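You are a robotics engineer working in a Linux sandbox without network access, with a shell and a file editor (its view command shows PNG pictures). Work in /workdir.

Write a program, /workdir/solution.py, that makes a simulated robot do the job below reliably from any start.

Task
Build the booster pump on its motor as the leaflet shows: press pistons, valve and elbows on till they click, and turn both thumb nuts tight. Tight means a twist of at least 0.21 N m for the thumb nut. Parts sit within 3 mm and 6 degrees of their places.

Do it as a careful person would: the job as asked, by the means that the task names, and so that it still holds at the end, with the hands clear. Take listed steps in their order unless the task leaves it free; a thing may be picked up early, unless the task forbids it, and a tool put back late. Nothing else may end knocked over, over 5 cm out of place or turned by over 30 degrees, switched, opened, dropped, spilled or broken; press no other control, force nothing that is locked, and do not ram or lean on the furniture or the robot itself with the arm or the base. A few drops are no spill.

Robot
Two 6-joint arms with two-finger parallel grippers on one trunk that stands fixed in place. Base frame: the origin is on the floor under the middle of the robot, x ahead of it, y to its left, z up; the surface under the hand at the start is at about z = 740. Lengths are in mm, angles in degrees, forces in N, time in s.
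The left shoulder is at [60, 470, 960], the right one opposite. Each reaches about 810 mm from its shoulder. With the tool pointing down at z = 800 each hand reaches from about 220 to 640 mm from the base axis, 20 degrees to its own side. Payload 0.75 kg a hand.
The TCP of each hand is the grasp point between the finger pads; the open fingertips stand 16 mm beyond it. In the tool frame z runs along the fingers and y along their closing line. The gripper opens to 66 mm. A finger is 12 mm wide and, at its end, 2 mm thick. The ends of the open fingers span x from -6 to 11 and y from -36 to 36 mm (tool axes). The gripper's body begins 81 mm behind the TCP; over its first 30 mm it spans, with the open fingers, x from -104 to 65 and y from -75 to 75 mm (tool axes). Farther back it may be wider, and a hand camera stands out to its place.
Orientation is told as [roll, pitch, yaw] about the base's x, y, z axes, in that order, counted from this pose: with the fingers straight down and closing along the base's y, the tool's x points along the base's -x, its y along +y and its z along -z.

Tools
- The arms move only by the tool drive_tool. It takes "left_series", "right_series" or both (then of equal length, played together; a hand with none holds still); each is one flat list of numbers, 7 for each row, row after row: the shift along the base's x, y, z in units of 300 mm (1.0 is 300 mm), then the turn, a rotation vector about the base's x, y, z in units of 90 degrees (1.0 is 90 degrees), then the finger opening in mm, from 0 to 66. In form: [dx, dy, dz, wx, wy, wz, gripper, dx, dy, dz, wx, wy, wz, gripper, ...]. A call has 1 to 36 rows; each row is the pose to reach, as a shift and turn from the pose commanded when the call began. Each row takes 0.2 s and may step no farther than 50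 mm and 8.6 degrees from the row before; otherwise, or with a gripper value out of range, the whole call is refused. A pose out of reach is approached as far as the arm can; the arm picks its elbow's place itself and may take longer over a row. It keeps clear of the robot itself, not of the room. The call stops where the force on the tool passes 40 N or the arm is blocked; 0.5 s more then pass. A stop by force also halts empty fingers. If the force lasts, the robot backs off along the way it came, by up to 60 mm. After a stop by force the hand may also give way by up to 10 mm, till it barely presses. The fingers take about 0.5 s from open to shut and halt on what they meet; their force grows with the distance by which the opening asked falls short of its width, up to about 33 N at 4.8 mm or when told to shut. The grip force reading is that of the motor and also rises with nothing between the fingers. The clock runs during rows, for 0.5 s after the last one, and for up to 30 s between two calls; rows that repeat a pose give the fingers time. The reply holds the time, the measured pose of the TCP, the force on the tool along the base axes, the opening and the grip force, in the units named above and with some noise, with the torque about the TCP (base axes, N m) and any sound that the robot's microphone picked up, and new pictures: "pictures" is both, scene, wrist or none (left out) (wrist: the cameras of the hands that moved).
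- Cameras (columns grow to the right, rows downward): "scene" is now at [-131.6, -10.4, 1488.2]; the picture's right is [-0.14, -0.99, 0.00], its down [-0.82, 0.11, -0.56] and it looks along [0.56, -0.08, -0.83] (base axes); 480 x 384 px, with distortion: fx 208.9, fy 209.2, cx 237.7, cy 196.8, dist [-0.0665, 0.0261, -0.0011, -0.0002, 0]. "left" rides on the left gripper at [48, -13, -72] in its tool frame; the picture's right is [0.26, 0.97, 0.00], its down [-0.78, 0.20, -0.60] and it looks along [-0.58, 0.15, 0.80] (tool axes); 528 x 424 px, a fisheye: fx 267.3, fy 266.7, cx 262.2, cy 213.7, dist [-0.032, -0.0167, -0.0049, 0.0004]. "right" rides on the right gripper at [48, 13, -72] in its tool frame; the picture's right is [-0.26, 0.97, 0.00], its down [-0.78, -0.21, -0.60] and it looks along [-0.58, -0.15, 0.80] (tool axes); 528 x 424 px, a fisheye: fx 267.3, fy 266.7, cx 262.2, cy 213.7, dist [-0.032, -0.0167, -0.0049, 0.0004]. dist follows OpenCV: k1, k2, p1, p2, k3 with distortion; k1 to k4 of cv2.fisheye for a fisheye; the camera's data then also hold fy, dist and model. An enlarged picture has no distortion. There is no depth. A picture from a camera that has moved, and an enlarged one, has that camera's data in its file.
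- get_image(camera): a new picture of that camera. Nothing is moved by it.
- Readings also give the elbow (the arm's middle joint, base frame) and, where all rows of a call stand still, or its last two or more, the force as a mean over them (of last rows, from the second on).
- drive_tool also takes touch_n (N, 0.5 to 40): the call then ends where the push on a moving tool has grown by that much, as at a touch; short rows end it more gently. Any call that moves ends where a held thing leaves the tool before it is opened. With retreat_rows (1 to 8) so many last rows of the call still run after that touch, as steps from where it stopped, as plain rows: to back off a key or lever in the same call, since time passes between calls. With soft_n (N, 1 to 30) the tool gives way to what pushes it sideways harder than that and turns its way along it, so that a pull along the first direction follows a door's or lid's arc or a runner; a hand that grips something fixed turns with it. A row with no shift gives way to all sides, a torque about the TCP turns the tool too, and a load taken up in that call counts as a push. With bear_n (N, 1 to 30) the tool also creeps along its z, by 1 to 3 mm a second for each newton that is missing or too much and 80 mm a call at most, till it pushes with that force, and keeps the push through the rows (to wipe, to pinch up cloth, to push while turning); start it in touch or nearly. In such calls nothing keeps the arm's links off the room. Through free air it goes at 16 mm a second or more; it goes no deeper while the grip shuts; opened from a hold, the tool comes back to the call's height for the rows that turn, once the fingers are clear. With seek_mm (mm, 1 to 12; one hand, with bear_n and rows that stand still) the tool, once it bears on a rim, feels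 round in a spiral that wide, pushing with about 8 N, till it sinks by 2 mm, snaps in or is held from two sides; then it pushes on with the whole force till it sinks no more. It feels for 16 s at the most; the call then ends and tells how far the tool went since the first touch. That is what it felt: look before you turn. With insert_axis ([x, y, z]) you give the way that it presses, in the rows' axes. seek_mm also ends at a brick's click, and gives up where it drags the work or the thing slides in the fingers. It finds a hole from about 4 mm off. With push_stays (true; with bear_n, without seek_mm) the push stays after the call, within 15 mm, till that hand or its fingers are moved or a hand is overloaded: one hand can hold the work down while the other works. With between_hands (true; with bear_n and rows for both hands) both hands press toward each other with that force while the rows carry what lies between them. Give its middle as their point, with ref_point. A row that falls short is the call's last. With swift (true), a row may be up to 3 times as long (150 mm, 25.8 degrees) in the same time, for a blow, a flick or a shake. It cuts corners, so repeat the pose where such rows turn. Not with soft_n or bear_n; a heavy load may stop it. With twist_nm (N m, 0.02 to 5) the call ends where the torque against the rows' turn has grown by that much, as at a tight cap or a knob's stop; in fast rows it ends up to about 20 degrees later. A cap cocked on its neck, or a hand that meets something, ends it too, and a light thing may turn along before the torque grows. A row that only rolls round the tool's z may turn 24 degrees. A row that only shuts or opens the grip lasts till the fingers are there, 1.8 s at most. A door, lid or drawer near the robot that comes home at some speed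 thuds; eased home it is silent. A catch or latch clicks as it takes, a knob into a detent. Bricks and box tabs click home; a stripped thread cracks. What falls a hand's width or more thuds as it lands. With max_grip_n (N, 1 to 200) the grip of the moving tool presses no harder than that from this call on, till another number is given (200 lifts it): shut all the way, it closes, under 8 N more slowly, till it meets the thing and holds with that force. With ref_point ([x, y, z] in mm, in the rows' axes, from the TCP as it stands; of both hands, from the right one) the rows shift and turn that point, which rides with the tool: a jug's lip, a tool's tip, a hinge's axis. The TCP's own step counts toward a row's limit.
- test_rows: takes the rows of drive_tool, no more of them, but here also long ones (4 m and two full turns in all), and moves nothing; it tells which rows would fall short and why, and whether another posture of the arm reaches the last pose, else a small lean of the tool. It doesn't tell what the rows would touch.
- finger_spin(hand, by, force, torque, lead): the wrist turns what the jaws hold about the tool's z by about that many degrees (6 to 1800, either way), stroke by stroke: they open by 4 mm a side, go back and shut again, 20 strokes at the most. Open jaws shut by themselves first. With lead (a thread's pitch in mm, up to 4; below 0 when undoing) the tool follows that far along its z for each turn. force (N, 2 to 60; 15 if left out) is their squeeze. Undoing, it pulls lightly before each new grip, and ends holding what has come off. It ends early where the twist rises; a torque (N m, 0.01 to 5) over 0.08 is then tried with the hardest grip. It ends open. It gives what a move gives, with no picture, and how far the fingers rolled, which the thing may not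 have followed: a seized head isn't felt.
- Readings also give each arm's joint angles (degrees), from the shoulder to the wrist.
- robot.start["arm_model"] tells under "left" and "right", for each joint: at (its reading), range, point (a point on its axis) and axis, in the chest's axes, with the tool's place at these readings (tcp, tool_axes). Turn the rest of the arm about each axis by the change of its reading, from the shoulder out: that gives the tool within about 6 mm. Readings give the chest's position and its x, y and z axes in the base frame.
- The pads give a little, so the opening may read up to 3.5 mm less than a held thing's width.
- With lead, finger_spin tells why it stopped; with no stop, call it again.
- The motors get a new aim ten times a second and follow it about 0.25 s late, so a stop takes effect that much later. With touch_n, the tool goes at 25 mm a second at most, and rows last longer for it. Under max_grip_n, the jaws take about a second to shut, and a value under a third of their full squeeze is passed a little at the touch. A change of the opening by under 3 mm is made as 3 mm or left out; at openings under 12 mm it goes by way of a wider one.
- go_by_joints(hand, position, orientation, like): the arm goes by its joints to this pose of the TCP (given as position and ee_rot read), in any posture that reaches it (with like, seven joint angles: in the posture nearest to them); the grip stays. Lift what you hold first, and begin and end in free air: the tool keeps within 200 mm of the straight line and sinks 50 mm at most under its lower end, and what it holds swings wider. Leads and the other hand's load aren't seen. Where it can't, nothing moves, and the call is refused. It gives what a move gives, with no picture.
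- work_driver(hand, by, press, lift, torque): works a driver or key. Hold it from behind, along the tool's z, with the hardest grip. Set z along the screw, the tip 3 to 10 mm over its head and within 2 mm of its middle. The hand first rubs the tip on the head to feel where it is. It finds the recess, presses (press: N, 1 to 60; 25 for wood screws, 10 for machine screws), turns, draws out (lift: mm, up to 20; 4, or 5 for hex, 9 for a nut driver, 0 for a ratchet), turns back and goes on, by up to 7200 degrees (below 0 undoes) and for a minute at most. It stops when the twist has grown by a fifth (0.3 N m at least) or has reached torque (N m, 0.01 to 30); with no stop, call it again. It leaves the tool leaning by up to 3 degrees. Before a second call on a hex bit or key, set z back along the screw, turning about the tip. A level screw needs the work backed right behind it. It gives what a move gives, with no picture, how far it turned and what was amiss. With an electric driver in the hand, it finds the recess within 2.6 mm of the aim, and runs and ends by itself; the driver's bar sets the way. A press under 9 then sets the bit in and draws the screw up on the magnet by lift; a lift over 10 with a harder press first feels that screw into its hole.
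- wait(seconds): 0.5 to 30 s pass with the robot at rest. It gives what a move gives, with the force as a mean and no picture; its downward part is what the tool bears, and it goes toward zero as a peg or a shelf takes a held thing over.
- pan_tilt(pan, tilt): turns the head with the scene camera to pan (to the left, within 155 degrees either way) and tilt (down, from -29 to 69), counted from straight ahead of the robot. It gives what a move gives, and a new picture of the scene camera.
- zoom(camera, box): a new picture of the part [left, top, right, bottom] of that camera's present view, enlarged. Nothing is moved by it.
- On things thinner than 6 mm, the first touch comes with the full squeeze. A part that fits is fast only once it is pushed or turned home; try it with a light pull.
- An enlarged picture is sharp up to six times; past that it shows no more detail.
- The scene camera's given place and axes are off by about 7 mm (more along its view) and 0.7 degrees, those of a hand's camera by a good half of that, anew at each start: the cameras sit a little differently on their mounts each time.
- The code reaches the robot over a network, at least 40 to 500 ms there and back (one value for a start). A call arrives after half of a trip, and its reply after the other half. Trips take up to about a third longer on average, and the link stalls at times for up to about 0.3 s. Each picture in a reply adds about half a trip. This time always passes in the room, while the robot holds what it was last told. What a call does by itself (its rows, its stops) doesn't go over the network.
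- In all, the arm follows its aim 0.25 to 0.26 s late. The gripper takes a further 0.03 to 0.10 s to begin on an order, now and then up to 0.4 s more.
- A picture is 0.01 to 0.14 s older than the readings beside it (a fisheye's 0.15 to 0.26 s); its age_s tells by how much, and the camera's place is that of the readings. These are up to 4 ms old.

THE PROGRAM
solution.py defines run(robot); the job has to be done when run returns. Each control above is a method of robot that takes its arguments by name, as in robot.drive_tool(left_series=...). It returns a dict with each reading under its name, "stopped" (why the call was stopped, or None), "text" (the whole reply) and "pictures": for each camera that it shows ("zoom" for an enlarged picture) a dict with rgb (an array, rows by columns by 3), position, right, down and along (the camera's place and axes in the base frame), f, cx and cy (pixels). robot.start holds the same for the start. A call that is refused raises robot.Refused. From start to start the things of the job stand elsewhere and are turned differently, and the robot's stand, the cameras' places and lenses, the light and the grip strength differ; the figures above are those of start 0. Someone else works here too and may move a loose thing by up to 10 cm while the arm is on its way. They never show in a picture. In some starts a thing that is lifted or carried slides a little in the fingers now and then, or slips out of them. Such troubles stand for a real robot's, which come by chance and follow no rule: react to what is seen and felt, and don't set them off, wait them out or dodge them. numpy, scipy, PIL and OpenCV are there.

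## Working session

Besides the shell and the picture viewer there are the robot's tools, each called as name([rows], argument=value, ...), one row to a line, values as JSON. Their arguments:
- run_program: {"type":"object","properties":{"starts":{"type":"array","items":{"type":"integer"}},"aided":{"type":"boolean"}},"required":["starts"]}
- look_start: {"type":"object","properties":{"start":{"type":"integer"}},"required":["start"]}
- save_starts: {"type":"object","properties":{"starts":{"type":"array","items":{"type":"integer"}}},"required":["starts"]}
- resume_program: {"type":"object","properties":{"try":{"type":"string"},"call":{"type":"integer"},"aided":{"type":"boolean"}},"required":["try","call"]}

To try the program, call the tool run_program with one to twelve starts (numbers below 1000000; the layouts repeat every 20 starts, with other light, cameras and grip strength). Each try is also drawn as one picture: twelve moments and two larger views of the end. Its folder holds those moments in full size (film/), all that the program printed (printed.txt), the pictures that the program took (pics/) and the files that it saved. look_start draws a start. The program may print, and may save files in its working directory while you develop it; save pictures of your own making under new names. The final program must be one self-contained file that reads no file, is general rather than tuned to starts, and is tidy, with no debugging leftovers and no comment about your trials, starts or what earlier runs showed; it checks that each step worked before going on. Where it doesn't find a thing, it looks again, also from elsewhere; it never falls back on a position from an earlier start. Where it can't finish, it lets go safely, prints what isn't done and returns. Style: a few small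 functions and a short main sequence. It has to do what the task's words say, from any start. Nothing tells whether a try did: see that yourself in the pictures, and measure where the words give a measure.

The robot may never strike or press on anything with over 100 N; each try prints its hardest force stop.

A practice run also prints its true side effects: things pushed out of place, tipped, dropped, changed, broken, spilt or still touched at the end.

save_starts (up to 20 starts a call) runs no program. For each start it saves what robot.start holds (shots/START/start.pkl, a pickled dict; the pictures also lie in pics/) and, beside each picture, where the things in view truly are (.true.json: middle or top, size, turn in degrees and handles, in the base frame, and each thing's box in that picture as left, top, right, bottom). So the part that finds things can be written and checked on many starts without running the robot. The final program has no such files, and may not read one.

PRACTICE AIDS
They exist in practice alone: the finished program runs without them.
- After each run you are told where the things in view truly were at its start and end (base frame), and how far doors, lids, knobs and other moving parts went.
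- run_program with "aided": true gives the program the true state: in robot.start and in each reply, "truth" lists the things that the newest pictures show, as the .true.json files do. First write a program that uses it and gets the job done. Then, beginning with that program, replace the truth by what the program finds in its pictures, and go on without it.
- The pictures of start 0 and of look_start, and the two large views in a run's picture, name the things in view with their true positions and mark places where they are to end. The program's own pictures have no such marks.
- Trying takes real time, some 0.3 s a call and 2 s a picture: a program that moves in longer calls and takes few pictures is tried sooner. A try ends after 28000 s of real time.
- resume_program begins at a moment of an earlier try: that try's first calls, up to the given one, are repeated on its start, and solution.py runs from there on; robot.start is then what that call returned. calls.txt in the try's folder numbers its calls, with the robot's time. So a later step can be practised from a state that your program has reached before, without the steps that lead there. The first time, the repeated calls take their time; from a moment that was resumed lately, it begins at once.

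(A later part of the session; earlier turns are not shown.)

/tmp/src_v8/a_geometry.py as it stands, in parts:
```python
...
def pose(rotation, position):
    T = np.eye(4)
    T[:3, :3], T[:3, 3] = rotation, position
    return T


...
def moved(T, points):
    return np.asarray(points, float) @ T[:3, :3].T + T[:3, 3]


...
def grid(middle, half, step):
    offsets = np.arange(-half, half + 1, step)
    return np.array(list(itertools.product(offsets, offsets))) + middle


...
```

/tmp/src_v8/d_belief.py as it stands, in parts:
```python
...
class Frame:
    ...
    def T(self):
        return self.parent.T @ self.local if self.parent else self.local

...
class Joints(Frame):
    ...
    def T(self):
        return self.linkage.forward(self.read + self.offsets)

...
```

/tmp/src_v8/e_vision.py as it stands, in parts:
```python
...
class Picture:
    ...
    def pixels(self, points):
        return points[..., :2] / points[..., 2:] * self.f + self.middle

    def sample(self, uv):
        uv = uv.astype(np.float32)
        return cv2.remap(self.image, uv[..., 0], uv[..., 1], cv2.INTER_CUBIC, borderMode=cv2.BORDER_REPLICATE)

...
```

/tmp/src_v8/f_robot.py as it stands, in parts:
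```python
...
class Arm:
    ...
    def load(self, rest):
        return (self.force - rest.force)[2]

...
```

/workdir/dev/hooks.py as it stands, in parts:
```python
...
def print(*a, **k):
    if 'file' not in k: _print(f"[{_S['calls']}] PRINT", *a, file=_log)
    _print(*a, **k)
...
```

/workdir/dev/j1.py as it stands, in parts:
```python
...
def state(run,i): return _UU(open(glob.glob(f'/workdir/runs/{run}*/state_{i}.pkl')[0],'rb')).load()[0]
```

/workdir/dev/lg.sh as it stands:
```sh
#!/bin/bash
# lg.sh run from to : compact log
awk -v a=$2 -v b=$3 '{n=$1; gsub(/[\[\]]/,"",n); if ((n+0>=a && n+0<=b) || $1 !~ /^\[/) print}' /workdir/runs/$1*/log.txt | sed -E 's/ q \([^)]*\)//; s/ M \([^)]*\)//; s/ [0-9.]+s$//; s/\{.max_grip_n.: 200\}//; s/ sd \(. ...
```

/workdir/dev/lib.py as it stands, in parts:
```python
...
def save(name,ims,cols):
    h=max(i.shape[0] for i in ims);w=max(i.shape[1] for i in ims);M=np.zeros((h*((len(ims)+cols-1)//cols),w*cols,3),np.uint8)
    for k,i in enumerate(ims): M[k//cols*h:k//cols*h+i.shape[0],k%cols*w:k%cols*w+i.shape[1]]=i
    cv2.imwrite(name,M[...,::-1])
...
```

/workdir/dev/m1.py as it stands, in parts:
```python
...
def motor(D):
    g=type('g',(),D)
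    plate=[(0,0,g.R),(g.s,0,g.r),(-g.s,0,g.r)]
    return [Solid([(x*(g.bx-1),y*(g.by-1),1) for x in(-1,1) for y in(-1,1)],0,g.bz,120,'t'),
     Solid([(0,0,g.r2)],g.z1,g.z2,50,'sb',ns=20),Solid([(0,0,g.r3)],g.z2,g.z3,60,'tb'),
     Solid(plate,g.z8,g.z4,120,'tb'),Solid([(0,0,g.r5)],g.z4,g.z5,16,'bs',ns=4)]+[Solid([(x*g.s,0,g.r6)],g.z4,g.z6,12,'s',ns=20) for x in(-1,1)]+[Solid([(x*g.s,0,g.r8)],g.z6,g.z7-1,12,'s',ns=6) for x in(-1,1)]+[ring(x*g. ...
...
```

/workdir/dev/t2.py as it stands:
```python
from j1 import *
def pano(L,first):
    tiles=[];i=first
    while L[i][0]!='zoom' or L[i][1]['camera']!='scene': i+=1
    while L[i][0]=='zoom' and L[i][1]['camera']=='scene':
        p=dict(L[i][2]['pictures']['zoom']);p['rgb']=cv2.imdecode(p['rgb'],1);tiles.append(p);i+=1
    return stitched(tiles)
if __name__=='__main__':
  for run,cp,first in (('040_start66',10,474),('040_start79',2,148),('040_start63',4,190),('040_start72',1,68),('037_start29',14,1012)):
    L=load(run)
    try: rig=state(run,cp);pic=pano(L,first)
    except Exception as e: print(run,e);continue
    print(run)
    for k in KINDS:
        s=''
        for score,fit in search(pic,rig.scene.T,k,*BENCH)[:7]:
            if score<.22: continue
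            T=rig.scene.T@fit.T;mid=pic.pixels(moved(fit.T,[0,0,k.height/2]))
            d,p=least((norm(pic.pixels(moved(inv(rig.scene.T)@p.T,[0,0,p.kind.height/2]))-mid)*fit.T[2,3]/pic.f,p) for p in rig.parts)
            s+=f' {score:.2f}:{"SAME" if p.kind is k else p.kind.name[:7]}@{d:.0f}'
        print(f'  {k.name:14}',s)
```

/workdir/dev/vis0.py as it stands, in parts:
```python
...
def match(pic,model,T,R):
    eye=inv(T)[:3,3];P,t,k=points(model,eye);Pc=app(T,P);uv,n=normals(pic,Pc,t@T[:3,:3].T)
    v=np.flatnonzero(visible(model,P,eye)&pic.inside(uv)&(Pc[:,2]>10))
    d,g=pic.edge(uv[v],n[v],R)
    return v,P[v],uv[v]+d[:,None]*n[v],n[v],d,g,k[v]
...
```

```bash
cd /workdir; cat > dev/ev.sh <<'E'
# dev/ev.sh RUN from to : events, with the false searches left out
awk -v a=$2 -v b=$3 '{n=substr($1,2)+0; if (n>=a && n<=b) print}' runs/$1/log.txt | grep -E "==== step|PRINT|STOPPED|EXAMINE|TRUTH|plan|DROPPING|KEY|GUIDED False|FIRM|DRAG" | grep -v -E "heard (snap|thud)" | sed -E "s/'foot_top_z': //; s/; the commanded pose.*//; s/\(the readings.*//; s/\.0//g; s/'tilt': /t/g; s/\[[0-9]+, [0-9]+, [0-9]+\], (-?[0-9]+), \{/y\1 {/g" | awk '{k=$0; sub(/^\[[0-9]+\] /,"",k); if (k ~ /^TRUTH/) { if (k!=lt) print; lt=k } else if (k ~ /^EXAMINE False/) nf++; else if (!(k in seen) || k !~ /PRINT|STOPPED/) { if (nf) print "  (" nf " false)"; nf=0; print; seen[k]=1 }; if (k ~ /==== step/) delete seen }' | cut -c1-${4:-150}
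E
chmod +x dev/ev.sh; dev/ev.sh 041_start93 186 9999 | head -50; echo; dev/ev.sh 041_start81 0 9999
```

```text
[200] TRUTH [([604, -215, 746], y-162 {t180, [740, 752]})]
  (6 false)
[254] EXAMINE True cam bearing (540 -308 754) (577.3 -301.9 752.6) tilt 90
[254] PRINT Trouble: there is no way to grip the cam bearing.
[255] PRINT LOOSE from cam bearing
[255] ==== step 1 wobble plate t606
[255] plan right wobble plate w41 lean 5 heading 30 world lean 5  1s
[270] DROPPING wobble plate (611 -391 804)
[271] PRINT Trouble: the wobble plate slipped out of the fingers.
[285] EXAMINE True wobble plate (608 -389 757) (612.1 -390.1 743.6) tilt 0
[285] TRUTH [([601, -395, 752], y2 {t0, [744, 760]})]
[285] plan right wobble plate w41 lean 0 heading -75 world lean 0  1s
[310] ==== step 2 drive housing t736
[310] plan left drive housing w56 lean 40 heading 159 world lean 40  0s
[325] DROPPING drive housing (468 156 805)
[326] PRINT Trouble: the drive housing slipped out of the fingers.
[343] EXAMINE True drive housing (481 171 757) (479.7 169.2 750) tilt 9
[343] TRUTH [([474, 167, 760], y52 {t9, [741, 779]})]
[343] plan left drive housing w56 lean 40 heading -14 world lean 36  1s
[369] ==== step 3 diaphragm t843
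[369] plan right diaphragm w5.6 lean 35 heading 60 world lean 35  1s
[383] DROPPING diaphragm (450 129 838)
[384] PRINT Trouble: the diaphragm slipped out of the fingers.
[398] EXAMINE True diaphragm (446 134 762) (450.2 134.3 753.7) tilt 20
[398] TRUTH [([445, 132, 758], y3 {t20, [743, 773]})]
[398] plan left diaphragm w5.6 lean 35 heading 120 world lean 19  1s
[408] PRINT Trouble: the diaphragm is not between the fingers.
[414] plan left diaphragm w5.6 lean 35 heading -45 world lean 51  1s
[419] PRINT Trouble: the diaphragm is not where it was.
[434] EXAMINE True diaphragm (456 129 756) (454.8 129 754.1) tilt 4
[434] TRUTH [([449, 125, 759], y6 {t3, [751, 767]})]
[434] plan right diaphragm w5.6 lean 40 heading 75 world lean 38  1s
[459] ==== step 4 piston t1023
[459] plan right piston w14 lean 10 heading 15 world lean 10  1s
[461] KEY right hand out of reach, approached as far as the arm can row 6 (row 6: the arm would meet the other arm; short by 14 mm and 0 degrees)
[461] PRINT Trouble: the right arm was stopped.
[463] KEY right hand out of reach, approached as far as the arm can row 1 (row 1: the arm would meet the other arm; short by 33 mm and 2 degrees)
[465] KEY right hand out of reach, approached as far as the arm can row 1 (row 1: the arm would meet the other arm; short by 32 mm and 2 degrees)
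[467] KEY right hand out of reach, approached as far as the arm can row 1 (row 1: the arm would meet the other arm; short by 33 mm and 2 degrees)
[469] KEY right hand out of reach, approached as far as the arm can row 1 (row 1: the arm would meet the other arm; short by 32 mm and 2 degrees)
[471] KEY right hand out of reach, approached as far as the arm can row 1 (row 1: the arm would meet the other arm; short by 32 mm and 2 degrees)
[471] plan right piston w14 lean 10 heading 15 world lean 10  1s
[472] KEY right hand out of reach, approached as far as the arm can row 1 (row 1: the arm would meet the other arm; short by 36 mm and 2 degrees)
[474] KEY right hand out of reach, approached as far as the arm can row 1 (row 1: the arm would meet the other arm; short by 32 mm and 2 degrees)
[476] KEY right hand out of reach, approached as far as the arm can row 1 (row 1: the arm would meet the other arm; short by 30 mm and 2 degrees)
[478] KEY right hand out of reach, approached as far as the arm can row 1 (row 1: the arm would meet the other arm; short by 33 mm and 2 degrees)
[480] KEY right hand out of reach, approached as far as the arm can row 1 (row 1: the arm would meet the other arm; short by 33 mm and 2 degrees)
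[482] KEY right hand out of reach, approached as far as the arm can row 1 (row 1: the arm would meet the other arm; short by 31 mm and 2 degrees)
[482] plan right piston w14 lean 10 heading 15 world lean 10  1s
[483] KEY right hand out of reach, approached as far as the arm can row 1 (row 1: the arm would meet the other arm; short by 18 mm and 1 degrees)

[27] ==== step 0 cam bearing t77
[27] plan right cam bearing w24 lean 35 heading -90 world lean 35  1s
[40] DROPPING cam bearing (371 -223 802)
[41] PRINT Trouble: the cam bearing slipped out of the fingers.
[56] TRUTH [([389, -245, 750], y56 {t180, [744, 756]})]
  (13 false)
[154] EXAMINE True cam bearing (276 363 756) (254.2 344.3 757.1) tilt 63
[154] plan left cam bearing w24 lean 30 heading -0 world lean 33  1s
[158] PRINT Trouble: the cam bearing is not where it was.
  (9 false)
[237] EXAMINE True cam bearing (559 65 752) (594.3 18.6 752.6) tilt 123
[237] PRINT Trouble: there is no way to grip the cam bearing.
[240] PRINT LOOSE from cam bearing
[240] ==== step 1 wobble plate t507
[240] plan right wobble plate w41 lean 20 heading -60 world lean 20  1s
[251] DROPPING wobble plate (503 -279 809)
[252] PRINT Trouble: the wobble plate slipped out of the fingers.
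[264] EXAMINE True wobble plate (500 -276 756) (503.2 -276.2 742.8) tilt 0
[264] TRUTH [([503, -274, 752], y8 {t0, [744, 760]})]
[264] plan right wobble plate w41 lean 20 heading 120 world lean 20  1s
[289] ==== step 2 drive housing t628
[289] plan left drive housing w56 lean 15 heading 7 world lean 15  0s
[302] DROPPING drive housing (347 328 803)
[303] PRINT Trouble: the drive housing slipped out of the fingers.
[316] EXAMINE True drive housing (348 328 753) (347.8 327.2 743.3) tilt 0
[316] TRUTH [([347, 329, 754], y-10 {t0, [744, 764]})]
[316] plan left drive housing w56 lean 15 heading 7 world lean 15  0s
[343] ==== step 3 diaphragm t723
[343] plan left diaphragm w5.6 lean 10 heading 165 world lean 10  1s
[354] DROPPING diaphragm (347 202 832)
[355] PRINT Trouble: the diaphragm slipped out of the fingers.
[369] EXAMINE True diaphragm (354 194 748) (351.8 193.3 747.9) tilt 10
[369] TRUTH [([351, 194, 753], y-1 {t10, [743, 764]})]
[369] plan left diaphragm w5.6 lean 15 heading -45 world lean 13  1s
[391] ==== step 4 piston t800
[391] plan right piston w14 lean 20 heading -75 world lean 20  1s
[404] DROPPING piston (344 -253 803)
[405] PRINT Trouble: the piston slipped out of the fingers.
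[417] EXAMINE True piston (339 -249 749) (338.8 -248.5 745.2) tilt 1
[417] TRUTH [([314, -202, 749], y-94 {t0, [744, 754]}), ([310, -254, 749], y-94 {t0, 'foot_top_z': [744, 754]}), ([339, -246, 749], y-69 {t0, 'foot_to
[417] plan right piston w14 lean 20 heading -15 world lean 20  1s
[440] ==== step 5 piston t889
[440] plan right piston w14 lean 15 heading -60 world lean 15  1s
[453] DROPPING piston (309 -356 802)
[454] PRINT Trouble: the piston slipped out of the fingers.
[467] EXAMINE True piston (310 -356 749) (308.5 -355.1 746.8) tilt 1
[467] TRUTH [([314, -202, 749], y-94 {t0, [744, 754]}), ([310, -254, 749], y-94 {t0, 'foot_top_z': [744, 754]}), ([405, -85, 745], y-24 {t0, 'foot_top
[467] plan right piston w14 lean 15 heading 150 world lean 14  1s
[491] ==== step 6 piston t972
[491] plan right piston w14 lean 20 heading 105 world lean 20  1s
[503] DROPPING piston (365 -153 863)
[504] PRINT Trouble: the piston slipped out of the fingers.
[568] PRINT Trouble: the piston is not to be seen.
[749] ==== step 7 piston t1200
[749] plan right piston w14 lean 15 heading 0 world lean 15  1s
[761] DROPPING piston (384 -106 929)
[762] PRINT Trouble: the piston slipped out of the fingers.
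[776] TRUTH [([496, -89, 747], y49 {t87, [738, 756]}), ([-55, -258, 5], y171 {t180, 'foot_top_z': [0, 10]}), ([405, -85, 745], y-24 {t0, 'foot_top_z':
  (2 false)
[837] PRINT Trouble: the piston is not to be seen.
  (1 false)
[1019] ==== step 8 valve plate t1464
[1019] plan left valve plate w56 lean 10 heading 173 world lean 10  0s
[1032] DROPPING valve plate (473 303 801)
[1033] PRINT Trouble: the valve plate slipped out of the fingers.
[1045] EXAMINE True valve plate (478 306 749) (472.8 305.1 744.4) tilt 0
[1045] TRUTH [([472, 306, 754], y-9 {t0, [744, 764]})]
[1045] plan left valve plate w56 lean 15 heading 180 world lean 15  0s
[1066] ==== step 9 outlet valve t1532
[1066] plan right outlet valve w12.9 lean 15 heading -0 world lean 15  1s
[1082] DROPPING outlet valve (420 -133 906)
[1083] PRINT Trouble: the outlet valve slipped out of the fingers.
[1093] TRUTH [([536, -11, 748], y107 {t117, [734, 762]})]
  (6 false)
[1141] EXAMINE True outlet valve (536 -14 748) (533.7 -9.6 750) tilt 119
[1141] PRINT Trouble: there is no way to grip the outlet valve.
[1142] ==== step 10 head gasket t1651
[1142] plan left head gasket w6.2 lean 10 heading 180 world lean 10  1s
[1152] DROPPING head gasket (469 184 873)
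[1153] PRINT Trouble: the head gasket slipped out of the fingers.
[1164] EXAMINE True head gasket (479 185 742) (470.1 184.5 749.8) tilt 13
[1164] TRUTH [([469, 185, 751], y-8 {t13, [740, 763]})]
[1164] plan left head gasket w6.2 lean 10 heading 7 world lean 21  1s
[1191] ==== step 11 pump head t1744
[1191] plan right pump head w56 lean 30 heading -159 world lean 30  0s
[1205] DROPPING pump head (481 -195 813)
[1206] PRINT Trouble: the pump head slipped out of the fingers.
[1221] EXAMINE True pump head (489 -193 766) (487.1 -188.8 749.7) tilt 9
[1221] TRUTH [([487, -189, 769], y-52 {t9, [741, 796]})]
[1221] plan right pump head w56 lean 35 heading -159 world lean 31  0s
[1242] PRINT Trouble: the pump head does not reach the mat.
[1495] ==== step 12 thumb nut t2100
[1495] plan right thumb nut w28.4 lean 20 heading 77 world lean 20  0s
[1502] PRINT Trouble: the thumb nut is not where it was.
[1507] DROPPING pump head (363 -370 811)
[1508] PRINT Trouble: the pump head slipped out of the fingers.
[1567] PRINT Trouble: the thumb nut is not to be seen.
[1637] TRUTH [([358, -308, 751], y86 {t0, [744, 758]}), ([355, -360, 751], y87 {t0, 'foot_top_z': [744, 758]})]
  (2 false)
[1754] ==== step 13 thumb nut t2418
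[1754] plan right thumb nut w28.4 lean 20 heading -51 world lean 20  0s
[1765] DROPPING thumb nut (399 -239 812)
[1766] PRINT Trouble: the thumb nut slipped out of the fingers.
[1780] EXAMINE True thumb nut (423 -212 753) (427.8 -212 756.1) tilt 179
[1780] TRUTH [([427, -210, 751], y153 {t180, [744, 758]}), ([355, -360, 751], y87 {t0, 'foot_top_z': [744, 758]})]
[1780] PRINT Trouble: there is no way to grip the thumb nut.
[1781] ==== step 14 elbow t2482
[1781] plan right elbow w38.1 lean 25 heading -90 world lean 25  0s
[1792] DROPPING elbow (499 -243 820)
[1793] PRINT Trouble: the elbow slipped out of the fingers.
[1806] EXAMINE True elbow (484 -279 757) (497.2 -258.6 754.3) tilt 91
[1806] TRUTH [([418, -305, 761], y-94 {t0, [744, 778]})]
[1806] plan right elbow w38.1 lean 55 heading 90 world lean 36 via (331 -163 740) tilt 0 11s
[1825] PRINT Trouble: the elbow does not reach the mat.
[1843] plan right elbow w38.1 lean 25 heading -90 world lean 25  0s
[2048] ==== step 15 elbow t2903
[2048] plan right elbow w38.1 lean 15 heading -90 world lean 15  0s
[2060] STOPPED stopped in row 3 (right hand): the force on the tool passed its limit at 44 N 
[2060] PRINT Trouble: the right arm was stopped.
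[2066] DROPPING elbow (437 -256 803)
[2067] PRINT Trouble: the elbow slipped out of the fingers.
[2069] plan right elbow w38.1 lean 15 heading -90 world lean 15  0s
[2089] PRINT Trouble: the elbow does not reach the mat.
```

```bash
cd /workdir
grep -l "left the tool" runs/*/log.txt | while read f; do echo "$f: $(grep -B0 'STOPPED.*left the tool' $f | cut -d' ' -f1 | tr '\n' ' ')"; done; grep -H "slipped" runs/03*/log.txt | cut -c1-120; grep -c "^\[[0-9]*\] -- pick" runs/0[34]*/log.txt | awk -F: '{s+=$2} END{print s, "picks"}'; grep -H "is not where it was" runs/03[6-9]*/log.txt runs/040*/log.txt | cut -c1-120 | head -20
```

```text
runs/021_start0/log.txt: [551] 
runs/028_start0/log.txt: [554] 
runs/032_start0/log.txt: [714] 
runs/036_start8/log.txt: [390] -- [653] -- [672] -- [793] 
runs/037_start26/log.txt: [592] -- [892] -- [908] -- [915] -- [930] -- [944] -- [956] 
runs/037_start29/log.txt: [951] 
runs/039_start52/log.txt: [424] 
runs/040_start63/log.txt: [603] 
runs/040_start66/log.txt: [470] 
runs/040_start72/log.txt: [985] -- [1012] 
runs/040_start79/log.txt: [714] -- [723] -- [729] -- [992] 
runs/041_start86/log.txt: [482] -- [808] -- [862] -- [875] 
runs/041_start95/log.txt: [574] -- [1051] -- [1080] 
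runs/036_start8/log.txt:[390] PRINT Trouble: the outlet valve slipped out of the fingers.
runs/036_start8/log.txt:[672] PRINT Trouble: the thumb nut slipped out of the fingers.
runs/037_start26/log.txt:[592] PRINT Trouble: the pump head slipped out of the fingers.
runs/039_start21/log.txt:[210] PRINT Trouble: the diaphragm slipped out of the fingers.
runs/039_start52/log.txt:[424] PRINT Trouble: the diaphragm slipped out of the fingers.
328 picks
runs/036_start5/log.txt:[600] PRINT Trouble: the motor is not where it was.
runs/036_start5/log.txt:    rig.lose(rig.motor, "is not where it was")
runs/036_start8/log.txt:[826] PRINT Trouble: the thumb nut is not where it was.
runs/036_start8/log.txt:[859] PRINT Trouble: the thumb nut is not where it was.
runs/036_start8/log.txt:[892] PRINT Trouble: the thumb nut is not where it was.
runs/036_start8/log.txt:[925] PRINT Trouble: the thumb nut is not where it was.
runs/037_start29/log.txt:[781] PRINT Trouble: the thumb nut is not where it was.
runs/037_start29/log.txt:[1012] PRINT Trouble: the elbow is not where it was.
runs/037_start32/log.txt:[275] PRINT Trouble: the diaphragm is not where it was.
runs/040_start63/log.txt:[190] PRINT Trouble: the piston is not where it was.
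runs/040_start63/log.txt:[674] PRINT Trouble: the thumb nut is not where it was.
runs/040_start63/log.txt:[682] PRINT Trouble: the motor is not where it was.
runs/040_start63/log.txt:[687] PRINT Trouble: the motor is not where it was.
runs/040_start63/log.txt:[692] PRINT Trouble: the motor is not where it was.
runs/040_start66/log.txt:[74] PRINT Trouble: the wobble plate is not where it was.
runs/040_start66/log.txt:[487] PRINT Trouble: the head gasket is not where it was.
runs/040_start66/log.txt:[555] PRINT Trouble: the head gasket is not where it was.
runs/040_start66/log.txt:[623] PRINT Trouble: the head gasket is not where it was.
runs/040_start79/log.txt:[148] PRINT Trouble: the drive housing is not where it was.
```

```bash
cd /workdir; dev/lg.sh 041_start86 632 650 150 | grep -v Fingers.*ok; echo; dev/lg.sh 041_start81 1232 1250 150; echo; dev/lg.sh 041_start81 1815 1829 150
```

```text
[632]   fit p632 right pump head     ok  sh 0.84 me 0.84 n 346 d (0.3 0.6 0.1 -0.1 -0.3 -0.0)
[633] R t894 pump head to (602.5 -220.3 843.2) err (-0.1 1.0 -1.3) rot (0.1 0.4 0.2) F (0.8 0.1 -3.2) M 0.0 g 53.4 
[635] R t900 pump head to (441.8 -126.6 944.9) err (1.2 -1.7 5.5) rot (-1.0 0.4 -0.1) F (5.1 3.8 -1.1) M -0.01 g 53.4 
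[636] R t904 pump head to (441.8 -126.6 770.0) err (-0.0 0.1 10.0) rot (0.3 -0.6 0.0) F (0.6 0.4 0.6) M 0.02 g 53.4 
[637] R t905 pump head to (441.8 -126.6 758.0) err (-0.6 -0.8 1.6) rot (0.2 -0.7 0.0) F (0.9 0.6 -0.1) M 0.09 g 53.4 
[637] -- slide
[638] R t906 pump head to (441.8 -126.6 749.6) err (-0.8 -0.5 0.7) rot (-0.4 0.4 0.1) F (-4.0 -2.9 3.8) M -0.05 g 53.4 
[639] R t907 pump head to (441.8 -126.6 743.9) err (-0.4 0.3 2.6) rot (-0.1 0.4 -0.1) F (-2.0 -0.7 5.3) M -0.01 g 53.6 
[640] R t908 pump head to (441.8 -126.6 740.2) err (1.4 1.4 4.9) rot (0.2 -0.1 -0.1) F (-2.2 -1.2 7.2) M -0.03 g 53.6 
[641] R t909 tips (442.3 -125.1 751.8) F (-3.9 -2.7 0.0) M -0.05 g 53.4 
[641] -- let_go
[642] R t910 tips (442.2 -124.8 751.9) F (-0.7 0.8 0.2) M 0.02 g 64.4 
[643] R t912 Fingers to (442.2 -124.8 781.9) err (-2.0 -1.9 -9.5) rot (-0.7 0.9 -0.1) F (0.3 -0.4 -1.5) M -0.05 g 64.4 
[643] plan left pump head w56 lean 45 heading -159 world lean 45 
[644] R t916 Fingers to (440.3 -126.8 944.9) err (0.4 -0.3 -1.8) rot (-0.1 0.1 -0.2) F (0.0 0.5 -3.1) M 0.01 g 64.4 
[645] R t922 Fingers to (380.0 -470.0 990.0) err (0.0 2.8 7.4) rot (0.8 -2.3 0.8) F (3.2 0.4 1.6) M -0.01 g 64.4 
[645] -- pick
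[647] L t930 Fingers to (445.8 -128.0 944.9) err (5.5 -0.9 -9.4) rot (0.4 -0.3 -0.7) F (-2.7 6.8 -0.5) M -0.03 g 66.0 
[648] L t933 Fingers to (445.8 -128.0 813.7) err (-3.2 1.8 1.5) rot (-0.3 0.4 -0.7) F (0.0 1.4 1.3) M 0.08 g 66.0 
[649]   fit p649 left  pump head     BAD sh 0.45 me 0.43 n 362 d (3.5 0.8 1.6 -0.0 0.1 3.7)
[650]   fit p650 left  pump head     BAD sh 0.47 me 0.45 n 362 d (2.7 0.6 2.4 0.1 0.1 3.2)
[650] PRINT Trouble: the pump head is not where it was.
[650] -- stand_back
[650] -- let_go

[1232] R t1826 pump head to (487.1 -189.2 795.0) err (-2.0 -2.3 -7.5) rot (-0.6 0.6 -0.0) F (0.2 -0.1 -3.8) M 0.06 g 54.7 
[1232] -- put_down
[1233]   fit p1233 right pump head     ok  sh 0.81 me 0.79 n 329 d (2.0 1.6 0.8 -0.7 0.0 0.7)
[1234] R t1827 pump head to (487.3 -189.5 821.8) err (1.0 0.4 -0.1) rot (-0.1 -0.1 0.0) F (0.5 1.4 -3.2) M 0.03 g 54.7 
[1235] R t1830 pump head to (540.6 -163.3 822.5) err (-0.2 2.0 5.4) rot (0.8 -0.3 0.5) F (-3.8 -4.5 -0.9) M 0.03 g 54.7 
[1236] R t1832 pump head to (540.6 -163.3 770.0) err (-0.4 1.1 0.9) rot (0.1 0.1 0.1) F (-2.7 -3.4 1.9) M -0.08 g 54.7 
[1237] R t1832 pump head to (540.6 -163.3 758.0) err (-0.6 0.3 4.1) rot (0.3 -0.2 0.2) F (1.1 0.5 1.4) M -0.04 g 54.7 
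[1238] R t1833 pump head to (540.6 -163.3 758.0) err (-1.1 -2.2 -2.2) rot (-0.0 0.1 0.2) F (-2.4 -2.0 0.8) M -0.07 g 54.7 
[1239] R t1834 pump head to (540.6 -163.3 758.0) err (0.3 -0.7 -0.7) rot (0.3 -0.1 0.2) F (-3.4 -1.9 -0.2) M 0.04 g 54.7 
[1239] -- slide
[1240] R t1835 pump head to (540.6 -163.3 748.2) err (1.7 0.6 2.8) rot (0.3 -0.1 0.4) F (-4.0 -3.3 3.9) M -0.03 g 54.7 
[1241] R t1836 pump head to (540.6 -163.3 742.2) err (4.4 1.8 8.8) rot (0.3 -0.5 0.7) F (-5.3 -3.8 9.9) M -0.06 g 54.7 
[1242] R t1837 tips (548.4 -162.1 760.5) F (-1.0 -1.2 -0.1) M -0.02 g 54.7 
[1242] PRINT Trouble: the pump head does not reach the mat.
[1242] -- stand_back
[1243]   fit p1243 right pump head     ok  sh 0.77 me 0.77 n 329 d (-0.1 -0.0 0.0 0.3 -0.1 0.1)
[1244] R t1839 pump head to (546.0 -159.9 822.1) err (-2.8 -1.0 -12.8) rot (-0.5 1.0 0.1) F (1.7 0.2 -2.4) M 0.07 g 54.7 
[1245] L t1843 Fingers to (380.0 470.0 990.0) err (-2.0 3.6 -1.5) rot (0.4 0.3 0.4) F (-1.7 0.0 -1.4) M -0.04 g 65.8 
[1245] -- put_down
[1246]   fit p1246 right pump head     ok  sh 0.77 me 0.77 n 331 d (0.1 -0.1 -0.0 -0.2 0.0 -0.1)
[1247] R t1845 pump head to (544.4 -160.3 823.0) err (1.4 0.3 1.3) rot (0.2 -0.3 0.1) F (1.1 0.6 -3.1) M 0.05 g 54.7 
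[1248] R t1846 pump head to (540.6 -163.2 822.6) err (3.7 0.9 2.7) rot (0.1 -0.2 -0.0) F (5.8 5.5 -1.8) M 0.03 g 54.7 
[1249] R t1848 pump head to (540.6 -163.2 770.0) err (0.1 2.2 11.1) rot (0.7 -0.7 -0.3) F (0.9 -0.1 1.4) M -0.03 g 54.7 
[1250] R t1849 pump head to (540.6 -163.2 758.0) err (-1.9 0.0 4.0) rot (0.4 -0.1 -0.1) F (-0.1 1.2 1.2) M -0.04 g 54.7 

[1815] R t2618 elbow to (497.8 -259.3 799.2) err (-0.3 -1.1 -5.8) rot (-0.2 0.7 -0.1) F (3.4 0.4 -2.5) M -0.08 g 36.5 
[1815] -- put_down
[1816]   fit p1816 right elbow         ok  sh 0.83 me 0.83 n 215 d (0.5 -0.1 0.3 -0.6 -0.0 2.7)
[1817] R t2620 elbow to (499.0 -260.5 802.0) err (-2.0 -0.7 -1.2) rot (-0.3 0.4 -0.1) F (-0.5 -0.5 -2.0) M -0.03 g 36.5 
[1820] R t2633 elbow to (330.8 -163.1 845.3) err (0.1 1.8 6.6) rot (2.1 2.2 0.4) F (-2.7 -2.7 0.6) M -0.06 g 36.5 
[1821] R t2635 elbow to (330.8 -163.1 770.0) err (-0.4 -1.4 -0.6) rot (0.2 -0.0 0.6) F (-4.0 -2.3 1.3) M 0.0 g 36.5 
[1822] R t2636 elbow to (330.8 -163.1 758.0) err (1.2 -0.1 3.0) rot (0.2 -0.9 0.2) F (0.6 0.7 1.0) M 0.04 g 36.5 
[1823] R t2637 elbow to (330.8 -163.1 758.0) err (0.3 -0.1 -0.8) rot (0.1 -0.9 0.0) F (1.0 0.5 0.8) M 0.03 g 36.5 
[1823] -- slide
[1824] R t2638 elbow to (330.8 -163.1 748.1) err (-1.8 -1.1 4.2) rot (-0.3 0.4 -0.3) F (-3.7 -3.3 8.9) M 0.01 g 36.2 
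[1825] R t2639 tips (325.1 -154.7 776.0) F (2.0 -0.3 1.8) M 0.07 g 36.2 
[1825] PRINT Trouble: the elbow does not reach the mat.
[1825] -- stand_back
[1826]   fit p1826 right elbow         ok  sh 0.80 me 0.77 n 214 d (-2.0 -0.1 -0.6 3.3 0.1 -0.8)
[1827] R t2641 elbow to (328.0 -165.2 840.7) err (-3.4 0.8 -6.1) rot (-0.9 1.2 0.1) F (4.5 2.7 -2.1) M 0.01 g 36.5 
[1827] -- put_down
[1828]   fit p1828 right elbow         ok  sh 0.82 me 0.82 n 215 d (0.0 0.1 -0.1 0.1 0.2 0.6)
[1829] R t2645 elbow to (420.7 -163.2 877.2) err (4.1 0.8 7.3) rot (0.5 -0.9 -0.2) F (-5.4 -2.4 -0.7) M 0.02 g 36.5 
```

```bash
cd /workdir; cat > /tmp/x.py <<'E'
from t2 import *
ims=[]
for run,spots_ in (('041_start86',[(441.8,-126.6)]),('041_start81',[(540.6,-163.3),(330.8,-163.1)]),('041_start95',[(455,55)]),('041_start93',[])):
    L=load(run);rig=state(run,0);pic=pano(L,1);view=inv(rig.scene.T)
    pts=grid(rig.motor.T[:2,3],280,2)[:,[0,1]];n=int(len(pts)**.5)
    uv=pic.pixels(moved(view,np.c_[pts,np.full(len(pts),740)])).reshape(n,n,2)
    im=pic.sample(uv).clip(0,255).astype(np.uint8);o=rig.motor.T[:2,3]-280
    im=cv2.resize(im,None,fx=2,fy=2)
    for p in rig.clutter: cv2.circle(im,(int(p[1]-o[1]),int(p[0]-o[0])),1,(255,0,0),-1)
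    for p in spots_: cv2.circle(im,(int(p[1]-o[1]),int(p[0]-o[0])),6,(255,255,0),-1)
    ims.append(im[::-1,::-1])
save('/tmp/m.png',ims,2)
E
dev/py /tmp/x.py
```

```text
(no output)
```

View /tmp/m.png

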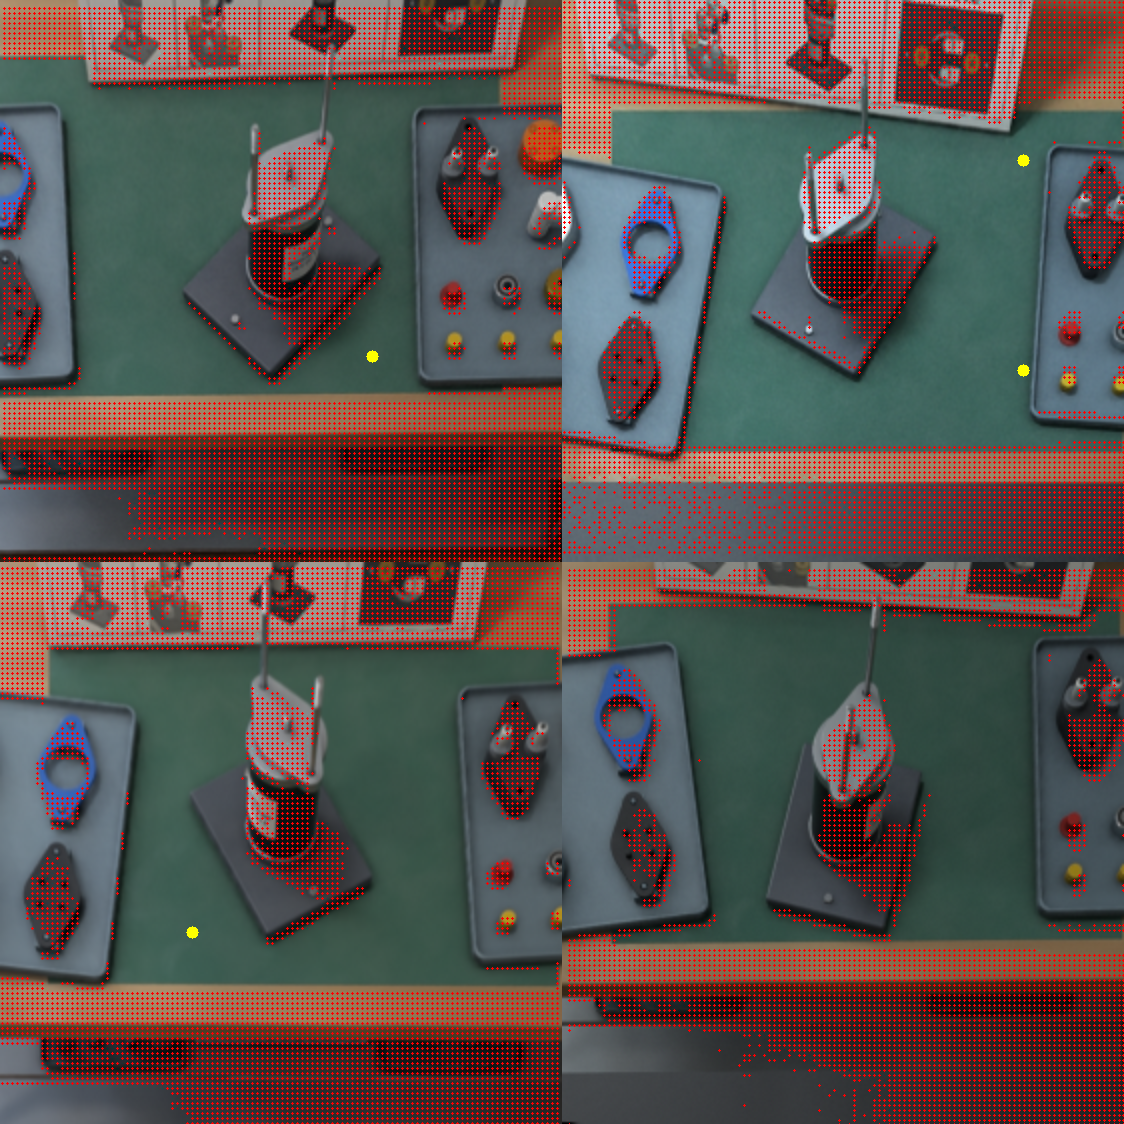

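```bash
cd /workdir; dev/lg.sh 036_start8 383 391 150 | grep -v Fingers.*ok; echo; dev/lg.sh 036_start8 667 673 150| grep -v "  fit"; echo; dev/lg.sh 037_start26 586 593 150; grep -A25 "^\[592\] PRINT" runs/037_start26/log.txt | grep -E "found|KEY" | cut -c1-150; grep -A60 "^\[390\] PRINT" runs/036_start8/log.txt | grep -E "found|KEY"| cut -c1-150; echo; grep -h "found" runs/036_start8/log.txt | grep -E "valve \(|nut" | cut -c1-100 | head; grep "found.*head (" runs/037_start26/log.txt
```

```text
[383] R t532 Fingers to (346.3 -265.1 802.9) err (0.5 1.0 0.6) rot (0.1 -0.1 -0.3) F (0.2 1.1 0.1) M 0.02 g 21.8 
[384]   fit p384 right outlet valve  ok  sh 0.93 me 0.93 n 137 d (0.2 0.1 0.2 -0.0 -0.1 -0.1)
[385] R t534 Fingers to (346.5 -265.0 766.7) err (0.5 -0.6 -0.3) rot (0.1 -0.0 0.1) F (-0.4 1.0 1.6) M 0.01 g 21.8 
[386]   fit p386 right outlet valve  ok  sh 0.84 me 0.83 n 128 d (-0.8 -0.5 0.7 -0.0 -0.1 0.1)
[387] R t535 Fingers to (346.3 -265.2 760.8) err (-0.2 -0.3 0.5) rot (0.1 0.0 -0.0) F (0.8 0.2 1.4) M 0.05 g 21.8 
[388] R t536 Fingers to (346.3 -265.2 748.6) err (-0.9 0.1 -0.2) rot (-0.2 -0.1 0.3) F (0.1 0.3 1.1) M -0.02 g 21.8 
[389] R t538 tips (344.8 -264.6 748.1) F (0.4 0.4 2.1) M 0.03 g 8.8 
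[390] STOPPED stopped in row 4 (right hand): the held thing left the tool; the commanded pose is now the measured one
[390] TEXT stopped in row 4 (right hand): the held thing left the tool; the commanded pose is now the measured one
[390] PRINT Trouble: the outlet valve slipped out of the fingers.
[390] -- stand_back
[390] -- let_go
[391] R t540 outlet valve to (346.6 -265.1 789.1) err (-2.2 -1.6 -15.3) rot (-0.3 0.9 -0.4) F (-1.0 -1.4 -0.2) M 0.0 g 18.7 

[667] R t880 tips (347.4 -420.9 748.8) F (-1.0 0.0 0.6) M -0.05 g 26.2 
[668] R t882 thumb nut to (345.6 -421.1 789.2) err (-0.7 -2.2 -2.2) rot (-0.5 0.3 -0.2) F (0.0 -0.2 -2.1) M 0.0 g 26.2 
[670] -- thread_on
[671] R t884 thumb nut to (345.6 -423.8 802.0) err (0.4 0.6 -1.0) rot (0.1 0.1 -0.0) F (0.1 0.2 -3.0) M -0.01 g 26.2 
[672] STOPPED stopped in row 7 (right hand): the held thing left the tool; the commanded pose is now the measured one
[672] TEXT stopped in row 7 (right hand): the held thing left the tool; the commanded pose is now the measured one
[672] PRINT Trouble: the thumb nut slipped out of the fingers.
[672] -- stand_back
[673] L t891 Fingers to (380.0 470.0 990.0) err (4.3 4.1 2.1) rot (1.1 -0.4 1.1) F (1.3 -1.1 -0.3) M -0.01 g 13.4 

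[586] R t842 Fingers to (609.7 -219.3 751.5) err (-0.8 -0.6 -1.8) rot (0.4 0.2 -0.0) F (0.4 -0.6 0.5) M 0.05 g 65.9 
[587] R t843 Fingers to (609.7 -219.3 751.5) err (-1.0 -0.9 -2.3) rot (0.3 0.3 -0.0) F (0.6 0.4 -0.6) M 0.0 g 65.9 
[588] R t844 Fingers to (609.7 -219.3 751.5) err (-0.3 -0.8 -1.7) rot (0.4 0.1 -0.0) F (1.9 1.5 -0.6) M -0.11 g 65.9 
[589] R t845 tips (609.7 -220.1 749.7) F (0.2 0.3 0.5) M -0.03 g 53.6 
[590] R t847 pump head to (606.5 -218.6 788.7) err (-1.0 -1.8 -7.8) rot (-0.6 0.6 -0.0) F (2.5 2.8 -3.6) M 0.06 g 53.6 
[590] -- put_down
[591]   fit p591 right pump head     ok  sh 0.74 me 0.74 n 321 d (0.1 -0.8 -0.2 0.5 -0.4 0.7)
[592] STOPPED stopped in row 4 (right hand): the held thing left the tool; the commanded pose is now the measured one
[592] TEXT stopped in row 4 (right hand): the held thing left the tool; the commanded pose is now the measured one
[592] PRINT Trouble: the pump head slipped out of the fingers.
[592] -- stand_back
[592] -- let_go
[593] R t851 pump head to (605.8 -220.8 840.8) err (-1.2 1.9 -11.4) rot (0.2 0.5 0.5) F (-2.1 -3.3 -0.3) M 0.08 g 10.0 
[603] found scene pump head (604 -220 743) (3)
[402] found scene outlet valve (344 -266 744) (0)

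[10] found scene thumb nut (345 -422 744) (12)
[10] found scene thumb nut (344 -369 744) (14)
[10] found scene outlet valve (344 -264 744) (0)
[402] found scene outlet valve (344 -266 744) (0)
[462] found scene outlet valve (344 -265 745) (0)
[523] found scene outlet valve (344 -265 745) (0)
[682] found scene thumb nut (381 -387 745) (3)
[855] found right thumb nut (348 -370 745) (10)
[888] found right thumb nut (349 -370 744) (10)
[921] found right thumb nut (349 -370 745) (10)
[10] found scene pump head (602 -222 744) (1)
[603] found scene pump head (604 -220 743) (3)
```

```bash
cd /workdir; cat > /tmp/x.py <<'E'
# in-hand slides: large corrections of held parts in check_hold / measure
import re,glob,numpy as np
for f in sorted(glob.glob('/workdir/runs/03[679]*/log.txt')+glob.glob('/workdir/runs/04*/log.txt')):
    out=[];ph='';n=0
    for l in open(f):
        m=re.match(r'\[\d+\] -- (\w+)',l)
        if m and m[1] in('pick','bring_over','line_up','let_go','put_down','tighten','stand_back','enter'): ph=m[1];n+=ph=='pick'
        m=re.match(r'\[(\d+)\]   fit p\d+ \w+ +(.*?) +ok .* d \((.*?)\) sd',l)
        if m and ph in('bring_over','line_up','put_down') and m[2] not in('motor','Fingers'):
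            d=np.array(m[3].split(),float)
            if np.linalg.norm(d[:3])>3.2 or np.linalg.norm(d[3:5])>5: out.append(f'{m[1]} {m[2][:9]} {ph[:4]} {d.round().astype(int).tolist()}'.replace(', ',','))
    print(f.split('/')[-2],n,'; '.join(out[:6]))
E
python3 /tmp/x.py
```

```text
036_start0 10 
036_start12 5 
036_start5 15 
036_start8 22 
037_start20 15 
037_start26 16 510 head gask put_ [-2,1,-5,-6,26,0]
037_start29 18 
037_start32 9 
039_start21 4 199 diaphragm line [-1,0,-1,-1,-24,3]; 207 diaphragm put_ [-4,1,6,0,-23,3]
039_start35 8 
039_start46 4 193 diaphragm line [0,0,0,0,-7,-1]; 227 diaphragm put_ [-3,2,-8,-6,28,3]
039_start52 7 
040_start63 14 
040_start66 15 
040_start72 19 603 head gask brin [1,-6,-2,4,-4,8]
040_start79 20 177 drive hou brin [0,2,-1,1,-6,2]; 593 head gask brin [0,4,2,0,0,6]
041_start81 28 380 diaphragm put_ [3,-2,1,1,0,2]
041_start86 21 515 head gask brin [-6,3,3,-18,3,-6]; 552 head gask brin [3,1,0,0,0,-3]
041_start93 59 
041_start95 17 562 head gask brin [0,2,0,0,-7,6]; 573 head gask line [3,5,3,3,4,12]
```

```bash
cd /workdir; dev/lg.sh 041_start86 908 931 165 | grep -v "pump head"; grep -E "^\[[0-9]+\] nut " runs/041_start86/log.txt | awk '{printf "%s%s ", $1, $5}' | tr -d ')' | fold -w 200
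```

```text
[908] R t1345 tips (554.5 -64.8 925.3) F (-4.0 -6.3 0.9) M 0.05 g 41.9 
[909] R t1346 Fingers to (554.5 -64.8 936.3) err (1.9 2.2 -1.0) rot (0.1 -0.4 0.6) F (-4.3 -5.2 -1.1) M 0.09 g 41.9 
[910] R t1352 tips (546.8 -60.2 933.2) F (-4.3 -1.9 0.6) M -0.08 g 41.9 
[911]   fit p911 right thumb nut     BAD sh 0.34 me 0.27 n 142 d (-3.3 1.0 1.0 0.0 -0.0 10.9)
[912]   fit p912 right thumb nut     ok  sh 0.97 me 0.96 n 143 d (-0.2 0.2 0.2 0.0 -0.1 12.5)
[912] nut (-42.2 -0.4 61.1) (22.0) motor (517.4 -36.8 851.2 -0.1 -0.0 136.9)
[913] R t1354 Fingers to (547.7 -61.5 932.0) err (0.4 0.3 3.2) rot (-0.3 1.9 0.9) F (1.0 1.2 -0.3) M 0.03 g 41.9 
[914] R t1355 Fingers to (547.7 -61.5 932.0) err (1.1 -0.9 -1.4) rot (-1.0 2.5 0.4) F (0.3 -0.7 0.7) M 0.03 g 41.9 
[915] R t1356 Fingers to (547.7 -61.5 932.0) err (-1.3 -1.0 -7.7) rot (-1.2 3.3 0.5) F (-0.7 -0.4 -1.8) M -0.05 g 41.9 
[916] R t1357 Fingers to (547.7 -61.5 932.0) err (1.3 1.9 0.8) rot (-0.2 2.6 0.2) F (4.7 2.3 -0.6) M 0.01 g 41.9 
[917] R t1358 Fingers to (547.7 -61.5 923.0) err (-4.0 -13.8 6.9) rot (-0.7 -1.1 -0.2) F (5.1 0.7 0.4) M 0.0 g 41.9 
[918] R t1359 Fingers to (547.7 -61.5 921.0) err (-8.3 3.7 -6.2) rot (0.8 -1.2 -0.4) F (-6.6 -3.3 -0.9) M 0.06 g 41.9 
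[919] R t1360 Fingers to (547.7 -61.5 921.0) err (1.3 1.8 -2.2) rot (1.0 -3.3 -0.6) F (-1.5 -1.5 -1.0) M 0.04 g 41.9 
[920] R t1361 Fingers to (547.7 -61.5 921.0) err (0.1 0.5 -0.9) rot (0.9 -2.9 -0.4) F (-2.0 -0.7 -1.6) M -0.04 g 41.9 
[921] R t1363 tips (546.9 -60.5 920.8) F (3.5 1.1 -0.1) M 0.03 g 27.6 {'max_grip_n': 6}
[922] R t1366 tips (551.6 -62.2 919.8) F (3.3 2.1 0.6) M 0.0 g 26.9 
[923] R t1369 tips (551.9 -66.8 922.7) F (-5.7 -7.8 0.5) M 0.1 g 26.7 
[924] R t1371 tips (553.2 -65.2 922.6) F (2.7 3.6 0.2) M -0.04 g 41.6 
[925] R t1372 Fingers to (553.2 -65.2 933.6) err (0.9 0.9 -2.4) rot (0.1 -0.1 0.2) F (-1.8 -3.2 -1.3) M 0.06 g 41.6 
[926] R t1377 tips (546.8 -60.8 935.5) F (-4.3 -2.5 -0.8) M -0.03 g 41.6 
[927]   fit p927 right thumb nut     BAD sh 0.28 me 0.26 n 142 d (-0.0 1.3 1.0 0.0 -0.0 -12.6)
[928]   fit p928 right thumb nut     BAD sh 0.41 me 0.37 n 138 d (-1.9 -7.4 -1.6 0.0 0.0 -9.1)
[928] PRINT Trouble: the thumb nut is not where it was.
[928] -- stand_back
[928] -- let_go
[929] R t1379 tips (548.3 -59.9 935.8) F (1.9 0.3 -0.2) M -0.03 g 51.8 
[930] KEY right hand out of reach, approached as far as the arm can row 1 (row 1: the arm is stretched; short by 9.0 mm and 0.0 degrees)
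[930] R t1380 Fingers to (548.3 -59.9 965.8) err (-0.0 0.4 -19.5) rot (0.5 -0.3 0.2) F (-2.6 -0.7 1.0) M -0.07 g 51.8 
[930] PRINT Trouble: the right arm was stopped.
[930] -- stand_back
[930] -- let_go
[931] R t1382 tips (548.4 -59.5 945.0) F (-2.3 -1.1 0.5) M -0.07 g 61.6 
[759]64.9 [774]64.2 [789]64.1 [800]63.8 [812]63.8 [823]63.5 [834]63.1 [846]63.0 [856]62.6 [866]62.5 [880]62.0 [896]61.5 [912]61.1 [939]60.8 [948]60.3 [960]60.0 [982]59.7 [1007]59.3 [1030]59.0 [1052]58
.7 [1075]58.3 [1139]64.6 [1152]64.6 [1163]64.3 [1174]64.1 [1183]63.8 [1192]63.6 [1200]63.4 [1209]63.1 [1218]62.8 [1229]62.5 [1240]62.3 [1250]62.1 [1258]61.8 [1269]61.6 [1278]61.3 [1287]61.1 [1295]60.9
 [1306]60.6 [1315]60.4 [1326]60.1 [1337]59.9 [1359]59.6 [1381]59.4 [1403]59.2 [1424]59.0 [1447]58.1 [1457]58.1 
```

```bash
cd /workdir; cat > /tmp/x.py <<'E'
import re,glob,numpy as np,collections
B=collections.defaultdict(list)
for f in glob.glob('/workdir/runs/04[01]*/log.txt'):
    ph='';per=collections.defaultdict(list)
    for l in open(f):
        if '-- tighten' in l: ph='t'
        if '==== step' in l: ph='';st=l.split()[3]
        m=re.match(r'\[(\d+)\] ([LR]) t\d+ n(\d+) Fingers to \((.*?)\) err \((.*?)\) rot \((.*?)\).* q \((.*?)\)',l)
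        if m and ph=='t' and int(m[3])<6 and 915<float(m[4].split()[2])<936:
            e=np.array(m[5].split(),float);q=np.array(m[7].split(),float)
            B[int(q[2]//5*5)].append((np.linalg.norm(e[:2]),abs(e[2])));per[st].append((q[2],q[4],np.linalg.norm(e[:2])))
    for st,v in per.items(): v=np.array(v);print(f.split('/')[-2],st,'elbow',np.percentile(v[:,0],[5,50,95]),'bend',np.percentile(v[:,1],[5,50,95]),'aside',np.percentile(v[:,2],[50,95,100]).round(1))
for k in sorted(B): v=np.array(B[k]);print(k,len(v),np.percentile(v[:,0],[50,90,100]).round(1),np.percentile(v[:,1],[50,90,100]).round(1))
E
python3 /tmp/x.py; grep -E "^\[9(1[0-9]|2[0-6])\] R" runs/041_start86/log.txt | sed -E 's/.* q (\(.*\)).*/\1/' | tr '\n' ' '
```

```text
040_start63 12 elbow [40.45 42.   44.55] bend [92.   94.   95.55] aside [0.7 1.1 1.2]
040_start79 12 elbow [31. 36. 42.] bend [86. 91. 94.] aside [1.  1.4 1.4]
040_start79 13 elbow [45. 46. 46.] bend [90. 91. 91.] aside [0.5 1.6 1.7]
040_start72 12 elbow [35.   37.   38.35] bend [90.65 92.   93.  ] aside [1.2 2.1 2.4]
040_start72 13 elbow [33.15 35.   37.  ] bend [71.   72.   73.85] aside [0.9 1.7 2.7]
041_start86 12 elbow [20. 34. 44.] bend [74. 81. 89.] aside [ 1.4  8.6 14.4]
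041_start86 13 elbow [21.25 35.   38.  ] bend [78.   80.   89.75] aside [1.2 2.5 3.3]
041_start95 12 elbow [31.   33.5  43.85] bend [78. 86. 88.] aside [1.1 4.1 6.9]
041_start95 13 elbow [33.  33.5 34. ] bend [62. 62. 62.] aside [1.8 2.3 2.3]
15 8 [1.7 2.7 3.1] [1.8 3.4 4. ]
20 28 [1.7 2.9 3.3] [3.3 5.9 7.7]
25 9 [1.7 2.5 3.3] [2.1 6.4 7. ]
30 141 [1.  1.8 3.4] [ 1.6  5.  13.8]
35 114 [0.9 2.2 5.9] [ 1.8  5.4 11.2]
40 86 [ 1.4  5.8 14.4] [2.4 8.1 9.6]
45 11 [0.8 4.3 6.9] [1.3 7.8 8.8]
50 5 [1.6 2.9 3.6] [3.4 4.4 5. ]
65 1 [1.4 1.4 1.4] [2.3 2.3 2.3]
(28 59 24 37 87 -68) (28 61 20 37 89 -68) (28 62 18 37 90 -66) (28 61 21 37 89 -67) (28 62 18 37 90 -66) (28 49 43 36 78 -76) (29 50 44 38 74 -77) (29 51 43 37 74 -77) (29 51 43 37 75 -77) (29 51 43 37 75 -77) (39 34 73 2 35 -0) (51 54 35 -40 81 76) (51 54 35 -40 80 77) (51 55 32 -40 81 76) (28 60 22 37 89 -67) 
```

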